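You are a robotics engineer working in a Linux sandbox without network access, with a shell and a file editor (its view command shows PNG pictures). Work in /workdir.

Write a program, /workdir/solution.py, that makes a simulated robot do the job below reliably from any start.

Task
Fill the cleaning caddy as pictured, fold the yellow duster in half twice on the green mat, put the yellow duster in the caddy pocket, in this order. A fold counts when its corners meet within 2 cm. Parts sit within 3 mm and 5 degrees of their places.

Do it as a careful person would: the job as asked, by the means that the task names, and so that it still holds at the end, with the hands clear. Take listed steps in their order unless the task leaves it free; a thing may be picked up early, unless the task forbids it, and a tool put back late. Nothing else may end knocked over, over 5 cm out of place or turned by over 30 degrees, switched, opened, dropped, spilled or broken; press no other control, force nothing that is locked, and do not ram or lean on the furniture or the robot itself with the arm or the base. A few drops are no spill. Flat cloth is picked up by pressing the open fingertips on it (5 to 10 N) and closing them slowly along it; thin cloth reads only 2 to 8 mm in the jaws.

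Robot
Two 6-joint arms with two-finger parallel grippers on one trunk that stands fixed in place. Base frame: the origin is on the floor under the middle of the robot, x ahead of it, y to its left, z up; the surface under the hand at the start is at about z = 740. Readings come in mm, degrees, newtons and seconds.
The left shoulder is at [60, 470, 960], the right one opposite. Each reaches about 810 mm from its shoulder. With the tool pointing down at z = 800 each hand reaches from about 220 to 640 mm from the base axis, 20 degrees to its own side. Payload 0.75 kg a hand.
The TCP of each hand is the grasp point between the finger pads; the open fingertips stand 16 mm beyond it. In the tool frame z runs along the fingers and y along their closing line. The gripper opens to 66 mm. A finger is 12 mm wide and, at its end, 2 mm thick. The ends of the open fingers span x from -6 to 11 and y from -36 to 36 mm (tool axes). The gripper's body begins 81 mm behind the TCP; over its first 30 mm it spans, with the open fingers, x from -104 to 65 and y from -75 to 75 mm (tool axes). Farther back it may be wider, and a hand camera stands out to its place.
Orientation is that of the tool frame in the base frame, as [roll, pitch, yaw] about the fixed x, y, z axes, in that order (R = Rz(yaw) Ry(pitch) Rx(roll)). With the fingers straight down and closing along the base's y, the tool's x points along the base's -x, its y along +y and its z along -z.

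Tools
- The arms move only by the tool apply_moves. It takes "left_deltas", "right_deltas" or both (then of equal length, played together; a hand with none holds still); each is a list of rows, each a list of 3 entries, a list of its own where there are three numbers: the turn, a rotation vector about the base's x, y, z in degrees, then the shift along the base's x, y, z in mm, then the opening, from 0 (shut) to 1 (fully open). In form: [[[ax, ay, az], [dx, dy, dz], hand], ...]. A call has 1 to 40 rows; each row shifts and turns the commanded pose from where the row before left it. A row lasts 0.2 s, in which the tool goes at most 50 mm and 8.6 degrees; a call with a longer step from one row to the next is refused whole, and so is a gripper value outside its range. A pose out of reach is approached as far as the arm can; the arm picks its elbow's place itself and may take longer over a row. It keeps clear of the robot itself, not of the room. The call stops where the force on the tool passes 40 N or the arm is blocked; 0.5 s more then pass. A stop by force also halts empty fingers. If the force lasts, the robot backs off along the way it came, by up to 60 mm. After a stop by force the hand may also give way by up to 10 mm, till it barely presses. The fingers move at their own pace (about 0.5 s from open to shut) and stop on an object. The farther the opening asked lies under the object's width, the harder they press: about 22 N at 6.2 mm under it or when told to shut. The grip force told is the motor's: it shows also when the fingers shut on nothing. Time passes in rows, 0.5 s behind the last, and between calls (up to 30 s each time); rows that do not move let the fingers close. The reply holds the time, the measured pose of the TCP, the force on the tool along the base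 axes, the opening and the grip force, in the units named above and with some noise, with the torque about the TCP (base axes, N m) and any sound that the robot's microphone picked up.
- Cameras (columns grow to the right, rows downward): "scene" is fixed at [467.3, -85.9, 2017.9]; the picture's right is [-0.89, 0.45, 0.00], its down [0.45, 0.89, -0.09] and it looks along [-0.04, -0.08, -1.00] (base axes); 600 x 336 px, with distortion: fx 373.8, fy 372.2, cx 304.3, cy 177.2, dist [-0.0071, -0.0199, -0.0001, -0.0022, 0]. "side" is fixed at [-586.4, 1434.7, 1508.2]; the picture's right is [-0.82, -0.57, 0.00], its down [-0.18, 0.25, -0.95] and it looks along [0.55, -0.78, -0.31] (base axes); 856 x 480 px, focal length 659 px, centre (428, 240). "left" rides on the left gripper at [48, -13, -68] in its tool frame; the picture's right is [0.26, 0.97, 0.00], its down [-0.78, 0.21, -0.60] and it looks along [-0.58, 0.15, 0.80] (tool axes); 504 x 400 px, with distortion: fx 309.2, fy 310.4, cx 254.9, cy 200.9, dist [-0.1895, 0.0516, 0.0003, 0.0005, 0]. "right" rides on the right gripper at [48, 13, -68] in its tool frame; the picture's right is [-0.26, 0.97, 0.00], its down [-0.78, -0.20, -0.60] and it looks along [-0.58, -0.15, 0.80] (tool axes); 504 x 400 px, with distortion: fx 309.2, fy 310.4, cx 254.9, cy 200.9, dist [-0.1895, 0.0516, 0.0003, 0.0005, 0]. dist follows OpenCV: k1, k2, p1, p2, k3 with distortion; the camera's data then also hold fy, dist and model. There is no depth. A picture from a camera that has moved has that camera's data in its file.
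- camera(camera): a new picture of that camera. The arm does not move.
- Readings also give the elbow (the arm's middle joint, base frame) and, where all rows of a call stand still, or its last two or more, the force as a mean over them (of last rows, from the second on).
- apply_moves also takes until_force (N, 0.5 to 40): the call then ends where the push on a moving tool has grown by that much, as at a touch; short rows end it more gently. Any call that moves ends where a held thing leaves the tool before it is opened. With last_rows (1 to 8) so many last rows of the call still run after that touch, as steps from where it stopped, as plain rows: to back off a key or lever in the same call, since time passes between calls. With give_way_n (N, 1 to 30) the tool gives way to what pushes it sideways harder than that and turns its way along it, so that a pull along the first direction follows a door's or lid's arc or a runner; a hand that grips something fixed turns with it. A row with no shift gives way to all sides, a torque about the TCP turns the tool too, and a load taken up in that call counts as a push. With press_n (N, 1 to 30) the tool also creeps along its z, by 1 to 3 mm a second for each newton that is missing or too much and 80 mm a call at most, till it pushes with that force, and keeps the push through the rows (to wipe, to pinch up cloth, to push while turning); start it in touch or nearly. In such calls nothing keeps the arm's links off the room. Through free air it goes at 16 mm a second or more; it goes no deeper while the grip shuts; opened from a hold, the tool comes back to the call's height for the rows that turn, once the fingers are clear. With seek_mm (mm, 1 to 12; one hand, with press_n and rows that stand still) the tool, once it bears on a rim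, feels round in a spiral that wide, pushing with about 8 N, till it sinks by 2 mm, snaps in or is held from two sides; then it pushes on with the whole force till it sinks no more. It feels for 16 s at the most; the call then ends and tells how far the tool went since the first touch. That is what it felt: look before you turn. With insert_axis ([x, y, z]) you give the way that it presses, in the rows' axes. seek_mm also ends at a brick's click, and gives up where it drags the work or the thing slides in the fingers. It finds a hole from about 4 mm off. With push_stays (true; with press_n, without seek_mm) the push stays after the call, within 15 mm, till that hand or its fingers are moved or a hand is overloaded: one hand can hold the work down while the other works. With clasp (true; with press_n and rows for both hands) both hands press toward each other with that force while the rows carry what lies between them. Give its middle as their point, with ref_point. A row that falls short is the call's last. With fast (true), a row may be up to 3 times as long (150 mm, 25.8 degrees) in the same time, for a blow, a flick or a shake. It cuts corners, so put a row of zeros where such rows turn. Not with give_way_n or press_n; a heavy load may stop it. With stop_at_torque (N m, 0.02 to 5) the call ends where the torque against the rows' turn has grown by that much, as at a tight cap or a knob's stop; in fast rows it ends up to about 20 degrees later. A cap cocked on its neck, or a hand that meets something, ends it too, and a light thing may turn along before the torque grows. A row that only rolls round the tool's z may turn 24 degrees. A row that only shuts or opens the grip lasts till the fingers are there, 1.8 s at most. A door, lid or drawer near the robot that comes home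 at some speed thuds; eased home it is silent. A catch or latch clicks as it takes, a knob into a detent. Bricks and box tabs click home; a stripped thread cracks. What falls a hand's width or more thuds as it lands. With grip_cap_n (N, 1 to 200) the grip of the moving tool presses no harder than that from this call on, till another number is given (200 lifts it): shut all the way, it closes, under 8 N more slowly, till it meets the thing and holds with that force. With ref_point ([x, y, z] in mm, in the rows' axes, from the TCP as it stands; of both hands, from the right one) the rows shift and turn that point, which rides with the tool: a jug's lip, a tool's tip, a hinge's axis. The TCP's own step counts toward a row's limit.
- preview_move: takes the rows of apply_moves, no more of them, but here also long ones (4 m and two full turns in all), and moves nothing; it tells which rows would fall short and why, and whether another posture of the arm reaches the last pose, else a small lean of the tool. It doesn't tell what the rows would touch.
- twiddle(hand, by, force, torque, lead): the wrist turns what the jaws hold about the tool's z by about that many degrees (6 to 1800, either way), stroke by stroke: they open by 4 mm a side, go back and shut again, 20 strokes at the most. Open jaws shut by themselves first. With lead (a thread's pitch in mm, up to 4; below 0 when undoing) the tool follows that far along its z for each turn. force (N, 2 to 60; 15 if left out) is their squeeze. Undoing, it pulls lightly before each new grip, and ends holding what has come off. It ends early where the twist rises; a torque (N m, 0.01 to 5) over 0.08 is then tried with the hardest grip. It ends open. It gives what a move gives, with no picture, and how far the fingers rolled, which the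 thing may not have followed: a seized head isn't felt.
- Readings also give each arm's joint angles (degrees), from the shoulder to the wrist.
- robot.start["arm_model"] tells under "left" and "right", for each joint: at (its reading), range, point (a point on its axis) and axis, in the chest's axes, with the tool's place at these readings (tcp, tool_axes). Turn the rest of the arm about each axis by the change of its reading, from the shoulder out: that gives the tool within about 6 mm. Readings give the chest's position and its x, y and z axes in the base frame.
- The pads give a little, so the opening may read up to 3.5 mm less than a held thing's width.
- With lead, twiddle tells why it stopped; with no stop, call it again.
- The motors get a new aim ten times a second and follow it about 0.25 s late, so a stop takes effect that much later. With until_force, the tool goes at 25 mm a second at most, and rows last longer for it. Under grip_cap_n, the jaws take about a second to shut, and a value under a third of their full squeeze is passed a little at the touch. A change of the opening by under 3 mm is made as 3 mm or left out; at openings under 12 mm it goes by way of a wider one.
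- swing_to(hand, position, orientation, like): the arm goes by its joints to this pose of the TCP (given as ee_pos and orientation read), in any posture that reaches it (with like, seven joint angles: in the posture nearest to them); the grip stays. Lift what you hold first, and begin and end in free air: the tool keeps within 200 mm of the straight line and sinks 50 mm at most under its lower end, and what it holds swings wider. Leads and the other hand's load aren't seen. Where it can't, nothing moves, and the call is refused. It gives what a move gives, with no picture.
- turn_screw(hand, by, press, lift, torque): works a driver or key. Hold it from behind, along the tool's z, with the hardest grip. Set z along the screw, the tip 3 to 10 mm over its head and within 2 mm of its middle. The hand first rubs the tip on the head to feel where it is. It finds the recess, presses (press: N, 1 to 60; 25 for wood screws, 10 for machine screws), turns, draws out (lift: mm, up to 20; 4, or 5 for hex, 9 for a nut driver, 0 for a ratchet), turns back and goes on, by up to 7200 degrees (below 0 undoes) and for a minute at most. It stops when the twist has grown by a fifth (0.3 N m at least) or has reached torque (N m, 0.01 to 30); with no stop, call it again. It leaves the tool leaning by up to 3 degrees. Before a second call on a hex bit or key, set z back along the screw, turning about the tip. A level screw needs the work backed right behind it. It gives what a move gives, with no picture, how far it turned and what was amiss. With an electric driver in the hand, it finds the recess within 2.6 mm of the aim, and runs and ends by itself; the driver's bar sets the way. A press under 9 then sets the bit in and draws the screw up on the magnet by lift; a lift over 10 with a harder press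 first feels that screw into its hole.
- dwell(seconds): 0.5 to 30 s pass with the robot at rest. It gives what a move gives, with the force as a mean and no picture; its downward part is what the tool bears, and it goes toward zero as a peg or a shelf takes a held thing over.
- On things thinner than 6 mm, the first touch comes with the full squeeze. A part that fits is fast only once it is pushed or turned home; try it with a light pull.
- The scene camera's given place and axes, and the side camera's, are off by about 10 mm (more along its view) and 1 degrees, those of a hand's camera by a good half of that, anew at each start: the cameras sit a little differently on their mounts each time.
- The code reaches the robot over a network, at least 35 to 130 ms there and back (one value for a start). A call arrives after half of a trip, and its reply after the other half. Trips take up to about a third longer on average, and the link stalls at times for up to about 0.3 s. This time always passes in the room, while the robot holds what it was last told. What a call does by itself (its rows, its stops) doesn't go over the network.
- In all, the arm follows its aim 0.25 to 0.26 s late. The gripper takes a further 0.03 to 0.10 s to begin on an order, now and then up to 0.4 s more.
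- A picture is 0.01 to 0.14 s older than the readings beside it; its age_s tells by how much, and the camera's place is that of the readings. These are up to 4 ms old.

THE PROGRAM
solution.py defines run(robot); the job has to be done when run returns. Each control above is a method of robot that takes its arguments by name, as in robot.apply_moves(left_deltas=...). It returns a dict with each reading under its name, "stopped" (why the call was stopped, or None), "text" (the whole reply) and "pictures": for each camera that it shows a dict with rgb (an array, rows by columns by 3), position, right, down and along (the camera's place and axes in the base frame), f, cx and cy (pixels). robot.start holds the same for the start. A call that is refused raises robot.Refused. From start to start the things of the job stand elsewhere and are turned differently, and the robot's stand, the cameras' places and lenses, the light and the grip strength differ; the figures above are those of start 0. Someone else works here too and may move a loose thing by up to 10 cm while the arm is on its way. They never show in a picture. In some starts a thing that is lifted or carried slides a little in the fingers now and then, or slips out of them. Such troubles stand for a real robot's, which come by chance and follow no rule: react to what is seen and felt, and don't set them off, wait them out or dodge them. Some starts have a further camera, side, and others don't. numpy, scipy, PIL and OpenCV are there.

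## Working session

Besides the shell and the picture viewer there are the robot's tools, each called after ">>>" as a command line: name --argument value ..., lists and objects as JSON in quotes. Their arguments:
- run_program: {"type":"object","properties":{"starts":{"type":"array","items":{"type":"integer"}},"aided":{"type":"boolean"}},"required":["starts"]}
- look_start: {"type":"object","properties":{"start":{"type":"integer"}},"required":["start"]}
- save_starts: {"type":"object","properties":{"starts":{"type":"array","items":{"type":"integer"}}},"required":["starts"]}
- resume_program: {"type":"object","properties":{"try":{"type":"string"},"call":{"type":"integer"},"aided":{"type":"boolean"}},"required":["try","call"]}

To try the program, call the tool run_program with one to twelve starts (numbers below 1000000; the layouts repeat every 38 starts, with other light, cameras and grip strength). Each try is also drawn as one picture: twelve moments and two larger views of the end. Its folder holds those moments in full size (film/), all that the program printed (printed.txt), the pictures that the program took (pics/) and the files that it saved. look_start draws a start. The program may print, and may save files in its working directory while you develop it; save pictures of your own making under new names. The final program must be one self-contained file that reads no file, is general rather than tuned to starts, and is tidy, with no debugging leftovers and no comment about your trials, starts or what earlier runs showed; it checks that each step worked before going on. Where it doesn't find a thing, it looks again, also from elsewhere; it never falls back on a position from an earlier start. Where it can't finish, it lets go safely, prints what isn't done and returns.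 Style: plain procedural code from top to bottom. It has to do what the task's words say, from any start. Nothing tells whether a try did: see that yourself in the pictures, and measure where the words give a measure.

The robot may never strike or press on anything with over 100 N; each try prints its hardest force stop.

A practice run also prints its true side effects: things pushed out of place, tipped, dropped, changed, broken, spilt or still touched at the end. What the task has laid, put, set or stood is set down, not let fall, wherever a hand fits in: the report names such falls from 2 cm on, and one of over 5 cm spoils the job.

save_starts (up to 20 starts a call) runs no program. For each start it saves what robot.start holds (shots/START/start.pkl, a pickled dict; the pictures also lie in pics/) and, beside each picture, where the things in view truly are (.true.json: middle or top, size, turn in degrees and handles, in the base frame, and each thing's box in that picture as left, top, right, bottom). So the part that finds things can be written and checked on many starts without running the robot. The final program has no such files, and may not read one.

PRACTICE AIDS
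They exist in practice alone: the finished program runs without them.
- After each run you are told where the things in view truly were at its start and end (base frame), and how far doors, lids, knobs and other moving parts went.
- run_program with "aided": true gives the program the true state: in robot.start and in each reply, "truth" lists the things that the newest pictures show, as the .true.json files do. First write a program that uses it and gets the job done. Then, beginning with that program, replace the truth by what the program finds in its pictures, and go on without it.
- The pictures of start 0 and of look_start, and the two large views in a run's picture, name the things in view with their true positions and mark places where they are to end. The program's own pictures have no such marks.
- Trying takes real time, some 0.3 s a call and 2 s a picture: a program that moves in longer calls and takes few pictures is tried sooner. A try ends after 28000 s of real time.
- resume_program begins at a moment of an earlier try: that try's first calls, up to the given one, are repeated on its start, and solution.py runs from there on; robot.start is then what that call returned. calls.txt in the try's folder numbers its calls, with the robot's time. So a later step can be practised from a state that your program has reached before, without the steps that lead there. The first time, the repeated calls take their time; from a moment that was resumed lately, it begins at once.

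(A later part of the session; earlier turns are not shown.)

```bash
cd /workdir && cat src/p8_handle.py
```

```text
# ---------------------------------------------------------------- handling the parts

# Stages on the way into a hole: the share of the lean that is left and the low edge's offset, both along
# the foot's x and y, and that edge's height over the rim.
ROUND_ENTRY = [((0, 1), (0, -3), 6), ((0, 1), (0, -3), -7), ((0, 1), (0, 1.5), -9), ((0, .4), (0, .5), -11), ((0, 0), (0, 0), -13)]
BOX_ENTRY = [((1, 1), (-4.5, -4), 6), ((1, 1), (-4.5, -4), -7), ((1, 1), (-3, 1), -8.5), ((1, .4), (-1, .5), -10),
             ((1, 0), (2, 0), -11), ((.3, 0), (2, 0), -12), ((0, 0), (0, 0), -13)]


def above(bot, hand, tool, gap):
    """The nearest pose over this one at which the hand and its load are well clear of everything."""
    for rise in range(30, 200, 15):
        higher = raised(hand, *tool, tool[0][2] + rise)
        if clearance(hand, *higher, gap, obstacles(bot), bot[hand]['load']) > 22:
            break
    return higher


def withdraw(bot, hand):
    """Lift a hand, gently and straight up at first."""
    here = pose(bot, hand)
    first, last = raised(hand, *here, here[0][2] + 24), above(bot, hand, here, bot[hand]['gap'])
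    follow(bot, {hand: line(hand, here, first, 6) + line(hand, first, last, 16) + [inverse(hand, *last)] * 2})


def note_hold(bot, hand, name, held):
    """Note a part's pose in the hand; its load includes room for the part to slide down."""
    points = held[0] + part_points(name) @ held[1].T
    bot[hand].update(holds=name, held=held, load=np.concatenate([points, points - 12 * pose(bot, hand)[1][2]]))


def note_release(bot, hand):
    bot['last seen'][bot[hand]['holds']] = pose(bot, hand)[0]
    bot[hand].update(holds=None, load=())


def is_gripping(arm):
    return arm['gap'] > max(arm['width'] - 22, 4) and arm['squeeze'] > 2


def in_tool_frame(view):
    return {**view, 'p': view['mount'][0], 'R': view['mount'][1], 'open': np.ones_like(view['rgb'][..., 0])}


def marks_on(name, view, held):
    """A gripped part's exact pose in the hand, and the points on its edges that a picture shows, with their directions.

    A soft part is flattened between the pads.
    """
    part, view = PARTS[name], in_tool_frame(view)
    scale = np.array([1, (view['gap'] + 2) / part['width'] if 'soft' in part else 1, 1])
    points, along = part_edges(part, (view['p'] - held[0]) @ held[1] / scale)
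    points, along = held[0] + points * scale @ held[1].T, unit(along * scale) @ held[1].T
    shown = ~meets_fingers(view['p'], points - view['p'], view['gap'], 0)
    points, along = points[shown], along[shown]
    change = fit_pose([view], lambda eye: (points, along), np.zeros(3), np.eye(3), np.array([.6, 1.2, .5, .6, .3, .6]), (8, 5, 3))[:2]
    points, along, held = change[0] + points @ change[1].T, along @ change[1].T, compose(change, held)
    pixels, _, good, _ = measure_edges(view, points, along, 5, ())
    points = view['p'] + unit(rays(view, pixels) @ view['R'].T) * norm(points - view['p'])[:, None]
    return held, ((points[good] - held[0]) @ held[1], along[good] @ held[1])


def mark_hold(bot, hand):
    held, bot[hand]['marks'] = marks_on(bot[hand]['holds'], look(bot, hand), bot[hand]['held'])
    say('   marks', len(bot[hand]['marks'][0]), held[0] - bot[hand]['held'][0], turn_of(held[1] @ bot[hand]['held'][1].T))  # DEV
    note_hold(bot, hand, bot[hand]['holds'], held)


def fit_hold(marks, views, held, sunk=0.):
    """How well pictures bear out a part in the hand, from 0 to 1, and its pose there.

    It can slide between the pads and swing about them. So much of its foot is hidden.
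    """
    centre, shown, best = invert(held)[0], marks[0][:, 2] > sunk - 3, (0, held)
    edges, views = (marks[0][shown] - centre, marks[1][shown]), [in_tool_frame(view) for view in views]
    guesses = [(0, 0, 4), (0, 0, 9), (0, 0, 16)] + [(slide, swing, 12) for swing in (0, -5, 5, -11, 11, -20, 20, -32, 32)
                                                    for slide in (0, -4, 4, -8, -13, -20)][1:]
    for count, (slide, swing, reach) in enumerate(guesses):
        R = rot_y(swing) @ held[1]
        reaches = [reach] + [r for r in (11, 7, 4, 3, 2) if r < reach]
        p, R, _, share = fit_pose(views, lambda eye: edges, R[:, 2] * slide, R, np.array([3, .3, 3, .3, 4, .3]), reaches)
        foot = p - R @ centre
        best = max(best, (share - min(.006 * norm(foot - held[0]), .08), (foot, R)), key=lambda fit: fit[0])
        if best[0] > (.85 if count < 8 else .75):
            break
    return best


def check_hold(bot, hand, views, sunk=0.):
    """Update how the part sits in the hand: from all these pictures if they agree, else from the last."""
    arm = bot[hand]
    if not is_gripping(arm):
        raise Trouble(f'the {arm["holds"]} is not in the hand')
    share, held = fit_hold(arm['marks'], views[-1:], arm['held'], sunk)
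    if len(views) > 1:
        joint = fit_hold(arm['marks'], views, arm['held'], sunk)
        share, held = joint if joint[0] > share - .08 else (share, held)
    say('   held', arm['holds'], 'gap %.1f' % arm['gap'], held[0] - arm['held'][0], turn_of(held[1] @ arm['held'][1].T), 'share %.2f' % share)  # DEV
    if share > .45:
        note_hold(bot, hand, arm['holds'], held)


def centred(name, held):
    """A part's pose once the pads have pushed it into the middle and squared it up with themselves."""
    p, R = held
    axis = unit(R[:, 2] * [1, 0, 1])
    across = np.array([0., 1., 0.])
    square = np.c_[np.cross(across, axis), across, axis]
    turns = [square @ rot_z(angle) for angle in (0, 90, 180, 270)]
    R_new = max(turns, key=lambda t: np.trace(t.T @ R)) if 'size' in PARTS[name] else square
    height = -p @ R[:, 2]
    return (p + R[:, 2] * height) * [1, 0, 1] - axis * height, R_new


def look_closely(bot, hand, name, R):
    """Bring a part's pose up to date from a near picture; it may have been moved a little, or be gone."""
    old = bot['parts'][name]
    middle = middle_of(name, old)
    view = inspect(bot, hand, middle, R, 175, obstacles(bot), other_parts(bot, name))
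    share, bot['parts'][name] = pin_down(bot, name, [view], old)
    if share < .7 and not seek_part(bot, name, [view], middle[:2] - 130, middle[:2] + 130,
                                    standing_turns(name) if is_standing(old) else lying_turns(name)) and share < .5:
        bot['last seen'][name] = middle
        del bot['parts'][name]
    if name not in bot['parts'] or norm(middle_of(name, bot['parts'][name]) - middle) > 25:
        raise Trouble(f'the {name} is not where it was')


def pick_up(bot, hand, name, grip, tool):
    """Take a part with this grip, from about this pose of the tool."""
    TAG[0] = 'pick ' + name  # DEV
    look_closely(bot, hand, name, tool[1])
    tool = best_reach(hand, name, bot['parts'][name], grip['at'], grip['gap'], obstacles(bot, name))[1]
    if tool is None:
        raise Trouble(f'the {name} has to be taken in another way')
    travel(bot, hand, above(bot, hand, tool, grip['gap']), obstacles(bot), gap=grip['gap'])
    near = raised(hand, *tool, tool[0][2] + 24)
    follow(bot, {hand: line(hand, pose(bot, hand), near, 16) + line(hand, near, tool, 6)})
    say('   first', pose(bot, hand)[0] - tool[0])  # DEV
    settle(bot, hand, *tool, 3)
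    say('   grip', hand, name, 'tilt %.0f' % np.degrees(np.arccos(-tool[1][2, 2])), grip['at'][0], 'off', pose(bot, hand)[0] - tool[0])  # DEV
    bot[hand]['width'] = grip['width']
    set_grip(bot, hand, grip['width'], 3)
    set_grip(bot, hand, 0, 2)
    note_hold(bot, hand, name, centred(name, compose(invert(pose(bot, hand)), bot['parts'].pop(name))))
    if not is_gripping(bot[hand]):
        raise Trouble(f'the fingers missed the {name}')
    mark_hold(bot, hand)
    withdraw(bot, hand)


def tool_for(bot, hand, where):
    """The tool's best pose for having the held part at a pose, or None."""
    arm, end = bot[hand], (where[0] + 4 * UP, where[1])
    return best_reach(hand, arm['holds'], end, invert(arm['held']), arm['width'] + ROOM_TO_LET_GO, obstacles(bot))[1]


def aligned(bot, hand, where):
    """The tool's pose, turned as little as can be, for having the held part at a pose."""
    M = where[1].T @ pose(bot, hand)[1] @ bot[hand]['held'][1]
    angle = np.degrees(np.arctan2(M[1, 0] - M[0, 1], M[0, 0] + M[1, 1]))
    spin = rot_z(180 * np.round(angle / 180) if 'size' in PARTS[bot[hand]['holds']] else angle)
    return compose((where[0], where[1] @ spin), invert(bot[hand]['held']))


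def carry_over(bot, hand, where):
    """Carry the held part to well above a pose, and see that it still sits fit to go there; gives the picture."""
    for _ in range(3):
        tool = tool_for(bot, hand, where)
        if tool is None:
            break
        travel(bot, hand, above(bot, hand, tool, bot[hand]['gap']), obstacles(bot), rest=2)
        view = look(bot, hand)
        check_hold(bot, hand, [view])
        p, R = aligned(bot, hand, (where[0] + 4 * UP, where[1]))
        cost = strain(hand, p, R) + crowding(hand, p, R, bot[hand]['gap'] + ROOM_TO_LET_GO, obstacles(bot))
        if norm((p - tool[0])[:2]) < 12 and cost < np.inf:
            return view
    raise Trouble(f'the {bot[hand]["holds"]} cannot be put there as it is held')


def hover(bot, hand, where, height):
    """Lower the held part to some height over a pose, and take a picture there."""
    path = line(hand, pose(bot, hand), aligned(bot, hand, (where[0] + height * UP, where[1])), 10)
    follow(bot, {hand: path + path[-1:] * 2})
    return look(bot, hand)


def let_go(bot, hand, where, room):
    arm, name = bot[hand], bot[hand]['holds']
    note_release(bot, hand)
    bot['parts'][name] = where
    arm['grip'] = (arm['gap'] - 3) / FULL_OPENING
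    set_grip(bot, hand, room + (arm['width'] if 'soft' in PARTS[name] else arm['gap'] + 1), 3)
    withdraw(bot, hand)


def set_down(bot, hand, where):
    TAG[0] = 'set ' + bot[hand]['holds']  # DEV
    views = [carry_over(bot, hand, where), hover(bot, hand, where, 18)]
    check_hold(bot, hand, views)
    p, R = aligned(bot, hand, where)
    follow(bot, {hand: line(hand, pose(bot, hand), (p + 6 * UP, R), 5) + line(hand, (p + 6 * UP, R), (p - UP, R), 2)})
    say('   set', where[0], 'off', pose(bot, hand)[0] - p, bot[hand]['force'])  # DEV
    let_go(bot, hand, where, ROOM_TO_GRIP)


def way_in(bot, rim, wish):
    """Poses of the right tool that ease its part into a hole, from an upright pose at the rim.

    It comes down leaning, if it can towards a wished side, till the low edge or corner of its foot bears in the
    hole; it slides on till that meets the wall, and straightens up.
    """
    arm, best = bot['right'], (-np.inf, None)
    part, solids = PARTS[arm['holds']], other_parts(bot, arm['holds'])
    points = arm['held'][0] + part_points(arm['holds']) @ arm['held'][1].T
    slopes = np.degrees(np.arcsin(np.minimum(np.array([6., 3.7]) / part['foot'], [.19, .28])))
    sides = list(product((-1, 1), repeat=2)) if 'size' in part else [rot_z(angle)[:2, 0] for angle in range(0, 360, 30)]
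    for side, steepness in product(sides, (1, .75, .55)):
        frame, signs = (rim[1], np.array(side)) if 'size' in part else (rim[1] @ rot_z(heading(side) - 90), np.array([0, 1]))
        low, poses = np.r_[signs * part['foot'], 0], []
        for shares, ahead, up in BOX_ENTRY if 'size' in part else ROUND_ENTRY:
            pitch, roll = signs * slopes * shares * steepness
            lean = frame @ rot_y(pitch) @ turn([-roll, 0, 0])
            foot = rim[0] + frame @ (low + np.r_[signs * ahead, up]) - lean @ low
            poses.append(compose((foot, lean @ frame.T @ rim[1]), invert(arm['held'])))
        free = min(clearance('right', *tool, arm['gap'], solids, points) for tool in poses[:4])
        towards_camera = unit(frame @ low) @ poses[-1][1][:, 0]
        merit = min(free, 8) + min(joint_room('right', *poses[0]), 5) + 10 * steepness + unit(frame @ np.r_[signs, 0]) @ wish
        merit += 2 * towards_camera if 'size' in part else -abs(towards_camera)
        best = max(best, (merit, poses), key=lambda option: option[0])
    return best[1]


def enter(bot, offset):
    """Try to get the right hand's part down into its hole, aiming off by an offset; tells whether it went in."""
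    arm, home = bot['right'], seat(bot['caddy'], bot['right']['holds'])
    p, R = aligned(bot, 'right', home)
    over, *below = way_in(bot, compose((p + HOLE_DEPTH * UP + offset, R), arm['held']), -2 * offset)
    move(bot, 'right', *over, 4)
    bias = np.clip((pose(bot, 'right')[0] - over[0]) * .5, -1.5, 1.5)
    log = [pose(bot, 'right')[0] - over[0]]  # DEV
    for goal, turned in below:
        move(bot, 'right', goal - bias, turned, 2)
        log.append(np.r_[pose(bot, 'right')[0] - goal, arm['force'][2]][2:])  # DEV
        if pose(bot, 'right')[0][2] - goal[2] > 6:
            say('   STUCK', offset[:2], *log)  # DEV
            return False
    say('   IN', offset[:2], *log)  # DEV
    fingertips = np.min(finger_points(arm['gap']) @ R[2])
    move(bot, 'right', at_height((p + offset + pose(bot, 'right')[0]) / 2, max(p[2] - 2, home[0][2] + HOLE_DEPTH + 1 - fingertips)), R, 3)
    say('   down', pose(bot, 'right')[0] - p, arm['force'])  # DEV
    check_hold(bot, 'right', [look(bot, 'right')], HOLE_DEPTH + 3)
    return is_seated(compose(pose(bot, 'right'), arm['held']), home, 7)


def is_seated(where, home, within):
    say('   seated?', where[0] - home[0], 'tilt %.1f' % np.degrees(np.arccos(min(1, where[1][:, 2] @ home[1][:, 2]))))  # DEV
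    return norm(where[0] - home[0]) < within and where[1][:, 2] @ home[1][:, 2] > np.cos(np.radians(within))


def is_in_its_hole(bot, name):
    """Look at a part's hole, if need be from two more sides."""
    home, blockers = seat(bot['caddy'], name), other_parts(bot, name) + caddy_solids(bot['caddy'])
    target = middle_of(name, home) + 15 * UP
    for roll in (None, -50, 50):
        view = look(bot, 'right') if roll is None else inspect(
            bot, 'right', target, facing('right', target, 0, roll), 190, obstacles(bot), other_parts(bot, name))
        p, R, in_sight, share = fit_part(name, [view], *home, blockers, [2, 2, 2, 1, 1, 1], (10, 7, 4, 2))
        say('   check', name, 'n %d share %.2f' % (in_sight, share))  # DEV
        if in_sight > 20 and share > .55 and is_seated((p, R), home, 6):
            return True
    return False


def insert(bot):
    """Put the right hand's part into its hole, with new pictures for each try."""
    name = bot['right']['holds']
    TAG[0] = 'insert ' + name  # DEV
    for attempt in range(8):
        views = [carry_over(bot, 'right', seat(bot['caddy'], name))]
        if not check_caddy(bot, views[0]) and attempt % 3 == 0 or attempt == 4:
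            find_caddy(bot)
            continue
        views.append(hover(bot, 'right', seat(bot['caddy'], name), HOLE_DEPTH + 13))
        check_hold(bot, 'right', views)
        check_caddy(bot, views[1])
        if enter(bot, rot_z(137 * attempt)[:, 0] * 1.2 * (attempt > 0)):
            let_go(bot, 'right', seat(bot['caddy'], name), ROOM_TO_LET_GO)
            say('   END', name, truth_of(name))  # DEV
            if not is_in_its_hole(bot, name):
                del bot['parts'][name]
                raise Trouble(f'the {name} is not in its hole')
            bot['filled'].append(name)
            return
        withdraw(bot, 'right')
    raise Trouble(f'the {name} does not go into its hole')


def advance(bot, name):
    """Take a part to its hole, or if the right hand can't do that well, to a place from which it can."""
    if name not in bot['parts']:
        find_again(bot, name)
    start = bot['parts'][name]
    cost, grip, tool, _ = plan_carry(bot, 'right', name, start, [(0, seat(bot['caddy'], name))], {})
    hand, end = 'right', None
    for lying in (False, True):
        if cost > (1e3 if lying else 5):
            ends = meeting_places(bot, name, lying)
            for carrier in HANDS:
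                plan = plan_carry(bot, carrier, name, start, ends, {})
                if plan[0] + 1 < cost:
                    hand, (cost, grip, tool, end) = carrier, plan
    if grip is None:
        raise Trouble(f'there is no way to take the {name}')
    pick_up(bot, hand, name, grip, tool)
    if end is None:
        insert(bot)
    else:
        set_down(bot, hand, end)


def put_aside(bot, hand):
    """Set a part down on a free place: upright if its hold allows, else lying."""
    for lying in (False, True):
        for _, where in meeting_places(bot, bot[hand]['holds'], lying):
            if tool_for(bot, hand, where):
                make_way(bot, hand, obstacles(bot))
                return set_down(bot, hand, where)
    raise Trouble(f'there is no place for the {bot[hand]["holds"]}')


def empty_hands(bot):
    """After a mishap: lift the hands clear, and set down what they still hold."""
    for hand in HANDS:
        if bot[hand]['holds'] and not is_gripping(bot[hand]):
            note_release(bot, hand)
        if not bot[hand]['holds']:
            set_grip(bot, hand, max(bot[hand]['gap'], bot[hand]['width']) + ROOM_TO_LET_GO)
        if clearance(hand, *pose(bot, hand), bot[hand]['gap'], obstacles(bot) + unexplored(bot), bot[hand]['load']) < 10:
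            withdraw(bot, hand)
        if bot[hand]['holds']:
            put_aside(bot, hand)


def stow(bot, name):
    """Get a part into its hole, whatever mishaps there are on the way; tells whether that worked."""
    say('==', name)  # DEV
    mishap = False
    for _ in range(12):
        try:
            if mishap:
                empty_hands(bot)
            advance(bot, name)
            mishap = False
        except Trouble as trouble:
            print(f'{trouble}; trying again')
            say('TROUBLE', trouble)  # DEV
            mishap = True
        if name in bot['filled']:
            return True
    return False
```

```bash
cd /workdir && cat src/p3_room.py src/p5_caddy.py src/p6_plan.py
```

```text
# ---------------------------------------------------------------- keeping clear of things

def box_points(low, high, spacing):
    axes = [np.linspace(a, b, int(np.ceil((b - a) / spacing)) + 1) for a, b in zip(low, high)]
    points = np.stack(np.meshgrid(*axes), -1).reshape(-1, 3)
    return points[np.any((points == low) | (points == high), 1)]


def finger_points(gap):
    """Points on both fingers, in the tool frame."""
    back = np.array([0., 6, 12, 20, 28, 37, 46, 56, 66, 80])
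    low, high = np.maximum(-3.5 - .3 * back, -24), np.minimum(8.5 + .3 * back, 30)
    return np.concatenate([(low + (high - low) * along, side * (gap / 2 + out * (2 + .28 * back)), 16 - back)
                           for side in (-1, 1) for out in (0, 1) for along in (0, .5, 1)], 1).T


def body_points(hand):
    """Points on the gripper's rail, motor and cameras and on the wrist, in the tool frame."""
    camera = CAMERA_AT[hand] + [4, 0, -6]
    return np.concatenate([box_points([-20, -75, -108], [20, 75, -81], 15), box_points(camera - 14, camera + 14, 14),
                           box_points([-104, -24, -140], [-50, 24, -88], 18),
                           box_points([-30, -32, -230], [30, 32, -110], 32)])


BODY = {hand: body_points(hand) for hand in HANDS}


def solid(centre, half, R=np.eye(3), is_round=False):
    return {'centre': np.array(centre, float), 'half': np.array(half, float), 'R': R, 'round': is_round}


def distance_to(solids, points):
    """How far each point is from the nearest of these boxes and cylinders."""
    flat = np.ascontiguousarray(points.reshape(-1, 3).T)
    least = np.full(flat.shape[1], np.inf)
    for s in solids:
        over = np.abs(s['R'].T @ flat - (s['centre'] @ s['R'])[:, None])
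        if s['round']:
            over[0] = np.sqrt(over[0] ** 2 + over[1] ** 2)
        over -= s['half'][:, None]
        least = np.minimum(least, np.sqrt(np.sum(np.maximum(over, 0) ** 2, 0)) + np.minimum(over.max(0), 0))
    return least.reshape(points.shape[:-1])


def furniture(bot):
    """The table, the robot's own stand, the leaflet behind the mat, and the synthesizer's end of the table."""
    foot, frame = bot['leaflet']
    return [solid([500, 0, TABLE - 500], [2000, 2000, 500]), solid([0, 0, 640], [192, 800, 200]),
            solid(foot + frame @ [146, 0, 96], [84, 212, 153], frame @ rot_y(30)),
            solid(foot + frame @ [20, 1000, 0], [260, 290, 80], frame)]


def clearance(hand, p, R, gap, solids, load=()):
    points = np.concatenate([finger_points(gap), BODY[hand], np.reshape(load, (-1, 3))])
    return distance_to(solids, p + points @ R.T).min()


def path_clearance(hand, path, gap, solids, load=()):
    points = np.concatenate([finger_points(gap), BODY[hand], np.reshape(load, (-1, 3))])
    return distance_to(solids, np.array([p + points @ R.T for p, R in (forward(hand, q) for q in path)])).min()


def raised(hand, p, R, z):
    """The pose lifted to a height, and drawn towards the shoulder as far as the arm's reach demands."""
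    p = at_height(p, max(p[2], z))
    for _ in range(40):
        if inverse(hand, p, R)[2] >= JOINT_LOW[2] - 1:
            break
        p = p + 5 * unit(at_height(SHOULDER[hand], p[2]) - p)
    return p, R


def route(bot, hand, p, R, solids, margin=20., pace=28.):
    """Joint angles that take a hand to a pose: directly if the way is free, else up, over and down."""
    here, goal, gap, load = pose(bot, hand), (p, R), bot[hand]['gap'], bot[hand]['load']
    margin = min(margin, *(clearance(hand, *end, gap, solids, load) - 1.5 for end in (here, goal)))
    best = (-np.inf, None)
    for z, back in ((0, 0), (880, 0), (920, 0), (960, 0), (1000, 0), (1000, 70), (1060, 70), (1060, 160)):
        first, last = (raised(hand, end[0] + back * unit(at_height(SHOULDER[hand] - end[0], 0)), end[1], z)
                       for end in (here, goal))
        path = arc(hand, inverse(hand, *first), inverse(hand, *last), pace)
        if z:
            path = line(hand, here, first, pace) + path + line(hand, last, goal, pace)
        free = path_clearance(hand, path, gap, solids, load)
        if free > best[0]:
            best = (free, path)
        if free >= margin:
            break
    return best[1]


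def unexplored(bot):
    """What the hands keep clear of while they don't know yet what stands on the table."""
    return furniture(bot) + [solid([500, 0, TABLE], [2000, 2000, 115])]


def parking_pose(hand):
    """A pose at a hand's own side, out of the other hand's way and out of the scene camera's view."""
    return SHOULDER[hand] + [210, -SENSE[hand] * 150, 60], tool_frame(-SENSE[hand] * 35)


def park(bot, hands, solids):
    follow(bot, {hand: route(bot, hand, *parking_pose(hand), solids) for hand in hands})


def viewpoint(hand, target, distance, R):
    """The pose with this turn of the tool at which its camera sees the target just above the open fingertips."""
    return target - R @ (CAMERA_AT[hand] + distance * turn(CAMERA_TURN[hand]) @ unit(np.array([0, -.2, 1]))), R


def viewpoints(hand, target, distances, solids, steepness=.7, count=600, margin=25):
    """Poses within reach and clear of things from which a hand's camera looks down on the target."""
    rng, found = np.random.default_rng(0), []
    for _ in range(count):
        towards = heading(target - SHOULDER[hand]) + rng.uniform(-50, 50)
        R = tool_frame(towards, rng.uniform(-30, 60), rng.uniform(-170, 170))
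        p, R = viewpoint(hand, target, rng.uniform(*distances), R)
        if (-unit(target - p - R @ CAMERA_AT[hand])[2] > steepness and joint_room(hand, p, R) > 5
                and clearance(hand, p, R, FULL_OPENING, solids) > margin):
            found.append((p, R))
    return found


def most_varied(hand, poses, count):
    """So many of the poses, as different in their joint angles as can be, in an order that is short to travel."""
    q = np.array([inverse(hand, *candidate) for candidate in poses]) / [25, 25, 35, 40, 30, 80]
    chosen = [int(np.argmin(q[:, 5]))]
    while len(chosen) < min(count, len(poses)):
        chosen.append(int(np.argmax(norm(q[:, None] - q[chosen]).min(1))))
    return [poses[i] for i in sorted(chosen, key=lambda i: q[i, 5])]


def look_from(bot, hand, p, R, solids):
    path = route(bot, hand, p, R, solids)
    follow(bot, {hand: path + path[-1:] * 2}, {hand: [bot[hand]['grip']]})
    return look(bot, hand)


# ---------------------------------------------------------------- the caddy and its leaflet

# The caddy's frame has its origin in the middle of its top, and y runs from the pocket to the holes.
CADDY_HALF, CADDY_HEIGHT, HOLE_DEPTH, HOLE_PLAY = np.array([100., 173.5]), 26., 20., .75
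POCKET, POCKET_HALF = np.array([0., -73.5, -HOLE_DEPTH]), 94.


def hole_half(part):
    return HOLE_PLAY + np.array(part['foot'])


def seat(caddy, name):
    """The pose of a part that stands in its hole."""
    return caddy[0] + caddy[1] @ [*PARTS[name]['place'], -HOLE_DEPTH], caddy[1]


def caddy_solids(caddy):
    p, R = caddy
    return [solid(p + R @ [x, y, -13], [dx, dy, 13], R)
            for x, y, dx, dy in ((0, 97, 100, 76.5), (-97, 0, 3, 173.5), (97, 0, 3, 173.5), (0, -170.5, 100, 3))]


def caddy_edges(eye, filled):
    """The rims of the empty holes, the colour tags, and those sides of the top whose flank an eye doesn't see."""
    edges = [edge for edge in rectangle(0, 0, 0, CADDY_HALF, 8) if np.cross(edge[1][0], UP) @ (eye - edge[0][0]) < 0]
    for name, part in PARTS.items():
        (x, y), half = part['place'], hole_half(part)
        edges += rectangle(x, y - half[1] - 4.5, 0, (7.1, 2.6), 3.5)
        if name not in filled and 'size' in part:
            edges += rectangle(x, y, 0, half, 5)
        elif name not in filled:
            points, along = ring(half[0], 0, 24)
            edges.append((points + [x, y, 0], along))
    return joined(edges)


def search_caddy(view, filled):
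    """The score, up to 1, and the pose of what looks most like the caddy: dark wood with darker holes and a word."""
    grid = ground((100, -950), (1000, 250), 5., TABLE + CADDY_HEIGHT)
    pixels = project(view, grid)
    seen, rgb = sample(unhidden(view), pixels), sample(view['rgb'], pixels)
    light = np.log(rgb.sum(-1) + 30)
    nearby = cv2.GaussianBlur(seen * light, (0, 0), 8) / (cv2.GaussianBlur(seen, (0, 0), 8) + 1e-6)
    light = np.where(seen > .9, light, nearby)
    wooden = np.clip(cv2.blur(seen * (rgb[..., 0] > 1.35 * rgb[..., 2]) * ~is_duster(rgb), (40, 40)) * 1.5, 0, 1)
    around = ground((-220, -220), (221, 221), 5., 0)
    best = (0, None)
    for angle in range(0, 360, 5):
        local = (around @ rot_z(angle))[..., :2]
        outside = np.max(np.abs(local) - CADDY_HALF, -1)
        word = np.max(np.abs(local - POCKET[:2]) - [56, 10], -1)
        contrasts = [((outside > 5) & (outside < 22), (outside > -16) & (outside < 0), .4),
                     (word < 0, (word > 10) & (word < 30), .3)]
        holes = [norm(local - part['place']) - hole_half(part)[0]
                 for name, part in PARTS.items() if name not in filled and 'profile' in part]
        if len(holes) > 2:
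            holes = np.min(holes, 0)
            contrasts.append(((holes > 2) & (holes < 8), holes < 0, .3))
        scores = [np.tanh(cv2.filter2D(light, -1, np.float32(bright / bright.sum() - dark / dark.sum())) / full)
                  for bright, dark, full in contrasts]
        score = wooden * (np.mean(scores, 0) + np.min(scores, 0)) / 2
        if score.max() > best[0]:
            best = (score.max(), (grid[np.unravel_index(score.argmax(), score.shape)], rot_z(angle)))
    return best


def fit_caddy(views, caddy, filled, solids=(), spread=(10, 10, 1, .2, .2, 3), reaches=(10, 7, 5, 3, 2)):
    return fit_pose(views, lambda eye: caddy_edges(eye, filled), *caddy, np.array(spread, float), reaches, solids)


def behind_mat(mat):
    """Roughly the pose of the middle of the leaflet's foot."""
    return at_height(mat, TABLE) + rot_z(mat[2]) @ [187, 0, 0], rot_z(mat[2])


def fit_leaflet(views, leaflet):
    corners = [(0, -210, 7), (0, 210, 7), (149, 210, 265), (149, -210, 265)]
    edges = joined([segment(corners[i - 1], corners[i], 8) for i in range(4)])
    return fit_pose(views, lambda eye: edges, *leaflet, np.array([6, 15, 0, 0, 0, 1.5]), (18, 12, 8, 4, 2))[:2]


# ---------------------------------------------------------------- choosing how to hold a part

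PAD = np.array([2.5, 0., 0.])
ROOM_TO_GRIP, ROOM_TO_LET_GO, MIN_STRAIN = 18., 8., .6
CLOTH_TOP, CLOTH_COST = MAT_TOP + 2, 1.5


def obstacles(bot, but=None):
    parts = [s for name, where in bot['parts'].items() if name != but for s in part_solids(name, *where)]
    return furniture(bot) + caddy_solids(bot['caddy']) + parts


@cache
def grips_on(name):
    """Ways to hold a part: the tool's pose in the part's frame, the width between the pads, and a cost.

    A box is best held near the end that faces the hand's camera. Taken askew, it turns as the pads close.
    """
    part, found = PARTS[name], []
    length, width = part['size'][:2] if 'size' in part else (0, part['width'])
    best = min(0, 25 - length / 2)
    sides = [(0, width, offset, abs(offset - best) / 12) for offset in {best, 0, min(0, 14 - length / 2), -best}]
    sides += [(0, width, min(0, 14 - length / 2) - 8, 3.5)]
    if 'size' in part:
        sides += [(skew, width, best, abs(skew) / 4) for skew in (-35, -20, 20, 35)]
        sides += [(90, length, 0, 1)] * (length < FULL_OPENING - 10)
    for towards, width, offset, extra in sides:
        for tilt in (-30, -15, 0, 10, 20, 30, 40, 46, 51, 55, 59, 64, 90):
            for height in part['hold']:
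                R = tool_frame(towards, tilt)
                p = np.array([offset, 0, height]) - R @ PAD
                if distance_to(part_solids(name, np.zeros(3), np.eye(3)), p + BODY['right'] @ R.T).min() > 7:
                    found.append({'at': (p, R), 'width': width, 'cost': extra + (tilt / 35) ** 2 + (tilt < 0) + height / 80,
                                  'gap': min(width + ROOM_TO_GRIP + abs(wrap(towards, 90)) / 2, FULL_OPENING)})
    return sorted(found, key=lambda grip: grip['cost'])


def spins_of(name):
    """The turns about its own axis that leave a part as it is."""
    return [(np.zeros(3), rot_z(angle)) for angle in range(0, 360, 180 if 'size' in PARTS[name] else 15)]


def strain(hand, p, R):
    """A cost for the posture at a pose and just above it; infinite where the arm can't take them."""
    room = min(joint_room(hand, p, R), joint_room(hand, p + 30 * UP, R) + 2)
    if room < 2:
        return np.inf
    q = inverse(hand, p, R)
    return 8 / room + (q[3] / 70) ** 2 + (q[5] / 170) ** 2


def crowding(hand, p, R, gap, solids):
    """A cost for how near the hand passes to things on its way straight down to a pose."""
    points = np.concatenate([finger_points(gap), BODY[hand]]) @ R.T
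    near = [s for s in solids if distance_to([s], p) < 280]
    free = distance_to(near, np.array([raised(hand, p, R, p[2] + rise)[0] + points for rise in (0, 25, 55)])).min()
    return np.inf if free < 1.5 else 8 / min(free, 20) - .4


def best_reach(hand, name, where, at, gap, solids):
    """The lowest cost of holding a part at a pose, with the tool at a pose in its frame; and the tool's pose for that."""
    poses = [compose(compose(where, spin), at) for spin in spins_of(name)]
    best = (np.inf, None)
    for cost, i in sorted((strain(hand, *candidate), i) for i, candidate in enumerate(poses)):
        if cost >= best[0]:
            break
        cost += crowding(hand, *poses[i], gap, solids)
        if cost < best[0]:
            best = (cost, poses[i])
    return best


def plan_carry(bot, hand, name, start, ends, known):
    """The cheapest way for a hand to carry a part to one of these (cost, pose) ends: cost, grip, tool's pose, end.

    The costs of letting go at the ends are kept in a dict, for other calls with the same hand and ends.
    """
    solids, best = obstacles(bot, name), (np.inf, None, None, None)
    for i, grip in enumerate(grips_on(name)):
        if grip['cost'] + ends[0][0] + MIN_STRAIN >= best[0]:
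            break
        cost, tool = best_reach(hand, name, start, grip['at'], grip['gap'], solids)
        for j, (extra, end) in enumerate(ends):
            so_far = grip['cost'] + cost + extra
            if so_far < best[0] and (i, j) not in known:
                known[i, j] = best_reach(hand, name, end, grip['at'], grip['width'] + ROOM_TO_LET_GO, solids)[0]
            if so_far < best[0] and so_far + known[i, j] < best[0]:
                best = (so_far + known[i, j], grip, tool, end)
    return best


def find_ground(bot, view):
    """Points between the arms, each with its height and the radius of the even surface around it."""
    grid = ground(bot['mat'][:2] - [215, 400], bot['mat'][:2] + [180, 400], 4., MAT_TOP)
    rgb, radius = sample(view['rgb'], project(view, grid)), np.zeros(grid.shape[:2])
    on_mat = np.max(np.abs((grid - at_height(bot['mat'], 0)) @ rot_z(bot['mat'][2]))[..., :2] - MAT_HALF, -1) < 0
    cloth = cv2.morphologyEx(np.uint8(is_duster(rgb)), cv2.MORPH_CLOSE, np.ones((7, 7))) > 0
    for z, even in ((TABLE, ~on_mat & ~cloth), (MAT_TOP, on_mat & ~cloth), (CLOTH_TOP, cloth)):
        grid[even, 2] = z
        radius += 4 * cv2.distanceTransform(np.pad(np.uint8(even), 1), cv2.DIST_L2, 5)[1:-1, 1:-1]
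    bot['ground'] = grid[::3, ::3].reshape(-1, 3), radius[::3, ::3].ravel()


def meeting_places(bot, name, lying):
    """Free poses for a part within both arms' reach, each with the cost of taking it on from there to its hole."""
    part, (points, radius) = PARTS[name], bot['ground']
    size = height_of(part) / 2 if lying else max(part['foot'])
    free = distance_to(obstacles(bot, name)[1:], points + 20 * UP) - size
    far = np.max([norm((points - SHOULDER[hand])[:, :2]) for hand in HANDS], 0)
    rank = np.where((radius > size + 7) & (free > 35), np.maximum(far, 570) - np.minimum(free, 90), np.inf)
    rank += CLOTH_COST * 50 * (points[:, 2] > MAT_TOP)
    ends, known = [], {}
    while len(ends) < 8 and np.isfinite(rank.min()):
        p = points[rank.argmin()]
        rank[norm(points - p) < 45] = np.inf
        for angle in (0, 45, 90, 135) if 'size' in part or lying else [0]:
            R = rot_z(angle + 150) @ rot_y(90) @ rot_z(90) if lying else rot_z(angle)
            where = (p + UP * lift_of(name, R) - R[:, 2] * [1, 1, 0] * height_of(part) / 2, R)
            cost = plan_carry(bot, 'right', name, where, [(0, seat(bot['caddy'], name))], known)[0]
            ends.append((min(cost, 30) + CLOTH_COST * (p[2] > MAT_TOP), where))
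    return sorted(ends, key=lambda end: end[0])
```

```bash
cd /workdir && cat src/p4_parts.py; cat t_l.sh; cat t_q.py
```

```text
# ---------------------------------------------------------------- the parts, and finding them

# A colour is the middle and the tolerance of log(red / green), log(blue / green) and log(brightness).
COLOURS = {'red': ((1.2, -.25, -.2), (.35, .25, .7)), 'blue': ((-.33, .57, -.4), (.25, .27, .7)),
           'teal': ((-.92, -.12, -.35), (.3, .14, .7)), 'green': ((-.66, -.78, -.55), (.3, .22, .6)),
           'purple': ((.6, .58, -.45), (.27, .32, .7)), 'orange': ((.68, -1.08, .05), (.22, .32, .55)),
           'brown': ((.52, -.68, -.55), (.13, .18, .4)), 'bristle': ((.25, -.28, -.95), (.14, .17, .4)),
           'black': ((.05, -.02, -1.55), (.22, .25, .5)), 'white': ((.07, -.12, .05), (.11, .15, .55))}

# In the leaflet's order. A round part has a profile of (height, radius, colour from there up), a box a size.
# Its place is in the caddy's frame, and hold gives the heights at which to grip it.
PARTS = {
    'key polish bottle': {'place': (-19, 145.5), 'foot': (20, 20), 'hold': (42, 54), 'width': 40, 'profile': [
        (0, 19, 'white'), (3.7, 20.1, 'blue'), (65.5, 20.3, 'white'), (71.6, 20, 'white'), (74.4, 16.5, 'white'),
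        (79.7, 10.9, 'blue'), (95.7, 10.9, None)]},
    'contact spray can': {'place': (-72, 145.5), 'foot': (17.5, 17.5), 'hold': (44, 70, 97), 'width': 35, 'profile': [
        (0, 17.7, 'red'), (79.3, 17.9, None), (104.8, 17.4, None)]},
    'key brush': {'place': (76, 145.5), 'foot': (12, 12), 'hold': (74, 80), 'width': 27, 'profile': [
        (0, 11.9, 'brown'), (42, 11.9, 'brown'), (45.6, 10.1, None), (59.4, 9.7, 'bristle'), (86.2, 13.6, 'bristle'),
        (91.9, 8, None)]},
    'swab tube': {'place': (31, 145.5), 'foot': (15, 15), 'hold': (42, 59, 76), 'width': 30, 'profile': [
        (0, 15.3, 'teal'), (84.7, 15, None)]},
    'fader grease pot': {'place': (-16, 87.5), 'foot': (21.5, 21.5), 'hold': (22, 38, 42), 'width': 43, 'profile': [
        (0, 21.8, 'purple'), (45.3, 21.6, None)]},
    'head cleaner bottle': {'place': (-74, 89.5), 'foot': (13.5, 13.5), 'hold': (24, 38, 42), 'width': 27, 'profile': [
        (0, 12.1, 'white'), (5, 13.6, 'green'), (40.1, 13.7, 'white'), (45.8, 13.5, 'white'), (50.3, 11.5, 'white'),
        (54.5, 7.9, 'green'), (69.9, 7.8, None)]},
    'dust blower': {'place': (56, 89.5), 'foot': (17.5, 17.5), 'hold': (42, 48), 'width': 44, 'soft': True, 'profile': [
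        (0, 17.1, 'black'), (20.3, 17.5, 'black'), (31.5, 21.2, 'black'), (45, 22, 'black'), (55.6, 21.2, 'black'),
        (63.4, 14.7, 'black'), (73.4, 6.1, 'white'), (107.9, 2.1, None)]},
    'screen wipes pack': {'place': (60, 40.5), 'foot': (25, 10), 'hold': (28, 40, 52), 'width': 20, 'size': (50, 20, 60),
                          'colour': 'orange'},
    'cleaning cassette box': {'place': (-40, 39.5), 'foot': (51, 7), 'hold': (30, 42, 58), 'width': 14, 'size': (102, 14, 66),
                              'colour': 'white'},
}


def height_of(part):
    return part['size'][2] if 'size' in part else part['profile'][-1][0]


def part_solids(name, p, R):
    """A part with the middle of its foot at p, as boxes and cylinders."""
    part = PARTS[name]
    if 'size' in part:
        return [solid(p + R[:, 2] * part['size'][2] / 2, np.array(part['size']) / 2, R)]
    return [solid(p + R[:, 2] * (low[0] + high[0]) / 2, [max(low[1], high[1]), np.inf, (high[0] - low[0]) / 2], R, True)
            for low, high in zip(part['profile'], part['profile'][1:])]


def depth_in(part, points):
    """Roughly how deep points in a part's own frame lie inside it."""
    z = points[..., 2]
    if 'size' in part:
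        sideways = np.min(np.array(part['size'][:2]) / 2 - np.abs(points[..., :2]), -1)
    else:
        heights, radii, _ = zip(*part['profile'])
        sideways = np.interp(z, heights, radii) - norm(points[..., :2])
    return np.minimum(sideways, np.minimum(z, height_of(part) - z))


def ring(radius, z, count):
    angles = np.arange(count) * 2 * np.pi / count
    out = np.c_[np.cos(angles), np.sin(angles), 0 * angles]
    return out * radius + UP * z, np.cross(UP, out)


def segment(a, b, spacing):
    a, b = np.array(a, float), np.array(b, float)
    count = max(1, int(norm(b - a) / spacing))
    return a + (b - a) * (np.arange(count)[:, None] + .5) / count, np.tile(unit(b - a), (count, 1))


def rectangle(x, y, z, half, spacing):
    corners = [(x + a * half[0], y + b * half[1], z) for a, b in ((-1, -1), (1, -1), (1, 1), (-1, 1))]
    return [segment(corners[i - 1], corners[i], spacing) for i in range(4)]


def joined(edges):
    return np.concatenate([e[0] for e in edges]), np.concatenate([e[1] for e in edges])


def part_edges(part, eye):
    """Points on the edges that a part shows to an eye, and the edges' directions there, all in its own frame."""
    if 'size' in part:
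        half, height = np.array(part['size'][:2]) / 2, part['size'][2]
        edges = rectangle(0, 0, 0, half, 4) + rectangle(0, 0, height, half, 3)
        edges += [segment([*half * (a, b), 0], [*half * (a, b), height], 3) for a in (-1, 1) for b in (-1, 1)]
    else:
        profile = part['profile']
        edges = [ring(r, z, int(2 * r) + 4) for i, (z, r, colour) in enumerate(profile)
                 if i in (0, len(profile) - 1) or colour != profile[i - 1][2]]
        for (z0, r0, _), (z1, r1, _) in zip(profile, profile[1:]):
            grazing = (r0 + (r1 - r0) / (z1 - z0) * (eye[2] - z0)) / norm(eye[:2])
            for side in (-1, 1) if abs(grazing) < 1 else ():
                out = rot_z(heading(eye) + side * np.degrees(np.arccos(grazing)))[:, 0]
                edges.append(segment(out * r0 + UP * z0, out * r1 + UP * z1, 3))
    points, along = joined(edges)
    sight = points[:, None] + unit(eye - points)[:, None] * np.arange(1.5, 80, 2.5)[:, None]
    shown = depth_in(part, sight).max(1) < .15
    return points[shown], along[shown]


def part_patches(part, eye):
    """Points on a part that face an eye, their colours, and points just beside it, all in its own frame."""
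    height = height_of(part)
    if 'size' in part:
        size = np.array(part['size'])
        points = box_points([-.85, -.7, .1], [.85, .7, .92], .55) * size * [.5, .5, 1]
        colours = [part['colour']] * len(points)
    else:
        points, colours, last = [], [], None
        for (z0, r0, colour), (z1, r1, _) in zip(part['profile'], part['profile'][1:]):
            last = colour
            for t in (np.arange(max(1, (z1 - z0) // 10)) + .5) / max(1, (z1 - z0) // 10) if colour else ():
                for angle in (-50, 0, 50):
                    points.append(rot_z(heading(eye) + angle) @ [r0 + (r1 - r0) * t, 0, z0 + (z1 - z0) * t])
                    colours.append(colour)
        top = ring(.6 * part['profile'][-1][1], height, 5)[0] if last and eye[2] > height else []
        points, colours = np.reshape(points + list(top), (-1, 3)), colours + [last] * len(top)
        sight = points[:, None] + unit(eye - points)[:, None] * np.arange(2, 80, 3)[:, None]
        shown = depth_in(part, sight).max(1) < .3
        points, colours = points[shown], [c for c, s in zip(colours, shown) if s]
    rim, along = (a[::3] for a in part_edges(part, eye))
    towards = unit(eye - rim)
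    beside = np.concatenate([rim + side * 5 * unit(np.cross(along, towards)) for side in (-1, 1)])
    sight = beside[:, None] + unit(eye - beside)[:, None] * np.arange(-110, 110, 3)[:, None]
    return points, colours, beside[depth_in(part, sight).max(1) < -2.5]


def meets_fingers(eye, reaches, gap, margin):
    """Whether lines of sight, from an eye in the tool frame and this far, pass through the fingers."""
    hit = np.zeros(len(reaches), bool)
    for side in (-1, 1):
        planes = np.array([[0, 0, 1, 16], [-1, 0, .29, 6.5], [1, 0, .33, 12.5],
                           [0, -side, 0, -1.5 - gap / 2], [0, side, .3, gap / 2 + 6]])
        rate, room = reaches @ planes[:, :3].T, planes[:, 3] + margin - planes[:, :3] @ eye
        crossing = room / np.where(np.abs(rate) < 1e-9, 1e-9, rate)
        hit |= np.where(rate < 0, crossing, 0).max(1) < np.where(rate >= 0, np.minimum(crossing, 1), 1).min(1)
    return hit


def unhidden(view):
    """1 where a picture shows the room, 0 where it shows the camera's own fingers."""
    if 'open' not in view:
        height, width = view['rgb'].shape[:2]
        view['open'] = np.ones((height, width), np.float32)
        if view['camera'] in HANDS:
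            pixels = ground((1.5, 1.5), (width, height), 4, 0).transpose(1, 0, 2)[..., :2]
            eye, axes = view['mount']
            free = ~meets_fingers(eye, 300 * rays(view, pixels) @ axes.T, view['gap'], 2.5)
            view['open'] = cv2.resize(cv2.erode(np.float32(free).reshape(pixels.shape[:2]), np.ones((3, 3))), (width, height))
    return view['open']


def likeness(view, colour):
    """How well each pixel of a picture matches a colour, from 0 to 1."""
    if colour not in view:
        rgb = view['rgb'] + 6
        features = np.log(np.dstack([rgb[..., 0] / rgb[..., 1], rgb[..., 2] / rgb[..., 1], rgb.max(-1) / 156]))
        middle, tolerance = COLOURS[colour]
        view[colour] = (unhidden(view) / (1 + norm((features - middle) / tolerance / 1.25) ** 4)).astype(np.float32)
    return view[colour]


def part_score(name, views, places, R):
    """How well pictures show a part turned by R at each of these places: about 0 for not at all, 1 for perfectly."""
    total, weight = np.zeros(len(places)), np.zeros(len(places))
    for view in views:
        points, colours, beside = part_patches(PARTS[name], (view['p'] - places.mean(0)) @ R)
        if not len(points) or not len(beside):
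            continue
        pixels = project(view, places[:, None] + points @ R.T)
        around = project(view, places[:, None] + beside @ R.T)
        seen = sample(unhidden(view), pixels).mean(1)
        for colour in set(colours):
            mine = np.array(colours) == colour
            total += sample(likeness(view, colour), pixels[:, mine]).sum(1) / len(points)
            total -= seen * mine.mean() * sample(likeness(view, colour), around).mean(1)
        weight += seen
    return total / (weight + .3)


def part_points(name):
    """Points all over a part, in its own frame."""
    part = PARTS[name]
    if 'size' in part:
        return box_points([-.5, -.5, 0], [.5, .5, 1], .25) * part['size']
    heights, radii, _ = zip(*part['profile'])
    return np.concatenate([ring(np.interp(z, heights, radii), z, 12)[0] for z in np.linspace(0, heights[-1], 8)])


def lift_of(name, R):
    """How high the middle of a part's foot is when the part, turned by R, rests on the ground."""
    return -np.min(part_points(name) @ R[2])


def standing_turns(name):
    return [rot_z(angle) for angle in (range(0, 180, 10) if 'size' in PARTS[name] else [0])]


def lying_turns(name):
    sides = (0, 90) if 'size' in PARTS[name] else [0]
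    return [rot_z(angle) @ rot_y(90) @ rot_z(side) for side in sides for angle in range(0, 360, 15)]


def search_part(name, views, grid, turns):
    """The score and pose of the best match for a part whose middle is over one of these points on the ground."""
    part, best = PARTS[name], (0, None, None)
    colour = part.get('colour') or next(c for _, _, c in part['profile'] if c != 'white')
    for R in turns:
        places = grid + UP * lift_of(name, R) - R[:, 2] * [1, 1, 0] * height_of(part) / 2
        core = places + R[:, 2] * min(30, .6 * height_of(part))
        hint = sum(sample(cv2.blur(likeness(view, colour), (5, 5)), project(view, core)) for view in views)
        likely = np.flatnonzero(hint > max(.1, .35 * hint.max()))
        cells = np.floor(places[likely, :2] / 80) @ [1, 1000]
        for cell in np.unique(cells):
            group = places[likely[cells == cell]]
            scores = part_score(name, views, group, R)
            if scores.max() > best[0]:
                best = (scores.max(), group[scores.argmax()], R)
    return best


def measure_edges(view, points, along, reach, solids):
    """For points on a thing's edges: the pixel of the nearest clear edge, the normal there, and if there is one."""
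    pixels = project(view, points)
    normals = unit(project(view, points + .3 * along) - pixels)[:, ::-1] * [1, -1]
    across = np.arange(-reach - 1.5, reach + 1.51, .5)
    lines = pixels[:, None] + normals[:, None] * across[:, None]
    colours = np.sqrt(sample(view['rgb'], lines))
    contrast, across = norm(colours[:, 4:] - colours[:, :-4]), across[2:-2]
    peak = np.argmax(contrast * (1 - .4 * (across / (reach + .5)) ** 2), 1)
    inner = np.clip(peak, 1, len(across) - 2)
    before, top, after = (contrast[np.arange(len(points)), inner + i] for i in (-1, 0, 1))
    offset = across[inner] + np.clip(.25 * (before - after) / np.minimum(before - 2 * top + after, -1e-6), -.6, .6)
    sight = points[:, None] + unit(view['p'] - points)[:, None] * np.arange(6, 170, 7)[:, None]
    visible = (sample(unhidden(view), lines).min(1) > .9) & (distance_to(solids, sight).min(1) > 3)
    return pixels + normals * offset[:, None], normals, visible & (peak == inner) & (top > .35), visible


def fit_pose(views, edges_for, p, R, spread, reaches, solids=()):
    """Move a pose until a thing's edges lie on the pictures' edges.

    The spread says how far it may shift along, and turn about, the base's axes. Also gives the number of
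    points that are in sight and the share of them that found their edge.
    """
    x, spread = np.zeros(6), np.maximum(spread, 1e-3)
    for reach in reaches:
        now, turned, found, in_sight = p + x[:3], turn(x[3:]) @ R, [], 0
        for view in views:
            points, along = edges_for((view['p'] - now) @ turned)
            pixels, normals, good, visible = measure_edges(view, now + points @ turned.T, along @ turned.T, reach, solids)
            found.append((view, points[good], pixels[good], normals[good]))
            in_sight += visible.sum()

        def misfit(x):
            return np.concatenate([np.sum((project(view, p + x[:3] + points @ (turn(x[3:]) @ R).T) - pixels) * normals, 1)
                                   for view, points, pixels, normals in found])

        for tolerance in (reach / 2, reach / 3, reach / 4):
            x = refine(misfit, x, np.zeros(6), spread, tolerance, 1.5)
    return p + x[:3], turn(x[3:]) @ R, in_sight, np.sum(np.abs(misfit(x)) < 1.2) / max(in_sight, 1)


def fit_part(name, views, p, R, solids, spread, reaches=(12, 8, 5, 3, 2)):
    return fit_pose(views, lambda eye: part_edges(PARTS[name], eye), p, R, np.array(spread, float), reaches, solids)
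#!/bin/bash
# t_l.sh RUN : one line per start
for d in $(ls -d runs/$1_* | sort -t t -k3 -n); do echo "${d#*start}: $(grep -h "cfg\|\] R \[\|\] R[0-9]\|TROUBLE\|stroke\|Error\|gaps" $d/say.txt | cut -d' ' -f3- | uniq | tr -s ' ' | tr '\n' ';')"; done
from dev import *
ims=[];lab=[]
for run in sys.argv[2:]:
    L=pickle.load(open(f'runs/{run}/log.pkl','rb')); bot=pickle.load(open(f'runs/{run}/bot.pkl','rb'))
    e=[e for e in L if e['call']=='camera' and e['kw']['camera']=='scene' and e['tag'].endswith('duster '+sys.argv[1])][-1]
    v=view_of(bot,'scene',e['reply']['pictures']['scene'])
    D=[t for t in e['reply']['truth'] if t['name']=='yellow duster'][0]; m=[t for t in e['reply']['truth'] if t['name']=='green mat'][0]['top']
    C=np.array([at_height(bot['mat'],0)+rot_z(bot['mat'][2])@(np.array(c)-at_height(m,0)) for c in D['own_corners']])
    c=at_height(bot['mat'],0)+rot_z(bot['mat'][2])@(np.array(D['centre'])-at_height(m,0))
    lo=c[:2]-[150,200]; g=ground(lo,lo+[300,400],.8,744)
    im=np.clip(sample(v['rgb'],project(v,g))[...,::-1],0,255).astype(np.uint8).copy()
    for i,k in enumerate(C):
        u=((k[:2]-lo)/.8)[::-1].astype(int); cv2.circle(im,tuple(map(int,u)),2,[(0,0,255),(255,0,0),(255,0,255),(0,0,0)][i],-1)
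    ims.append(im[::-1,::-1].copy()); lab.append(run)
mont(ims,3,'v/a.png',1,lab)
```

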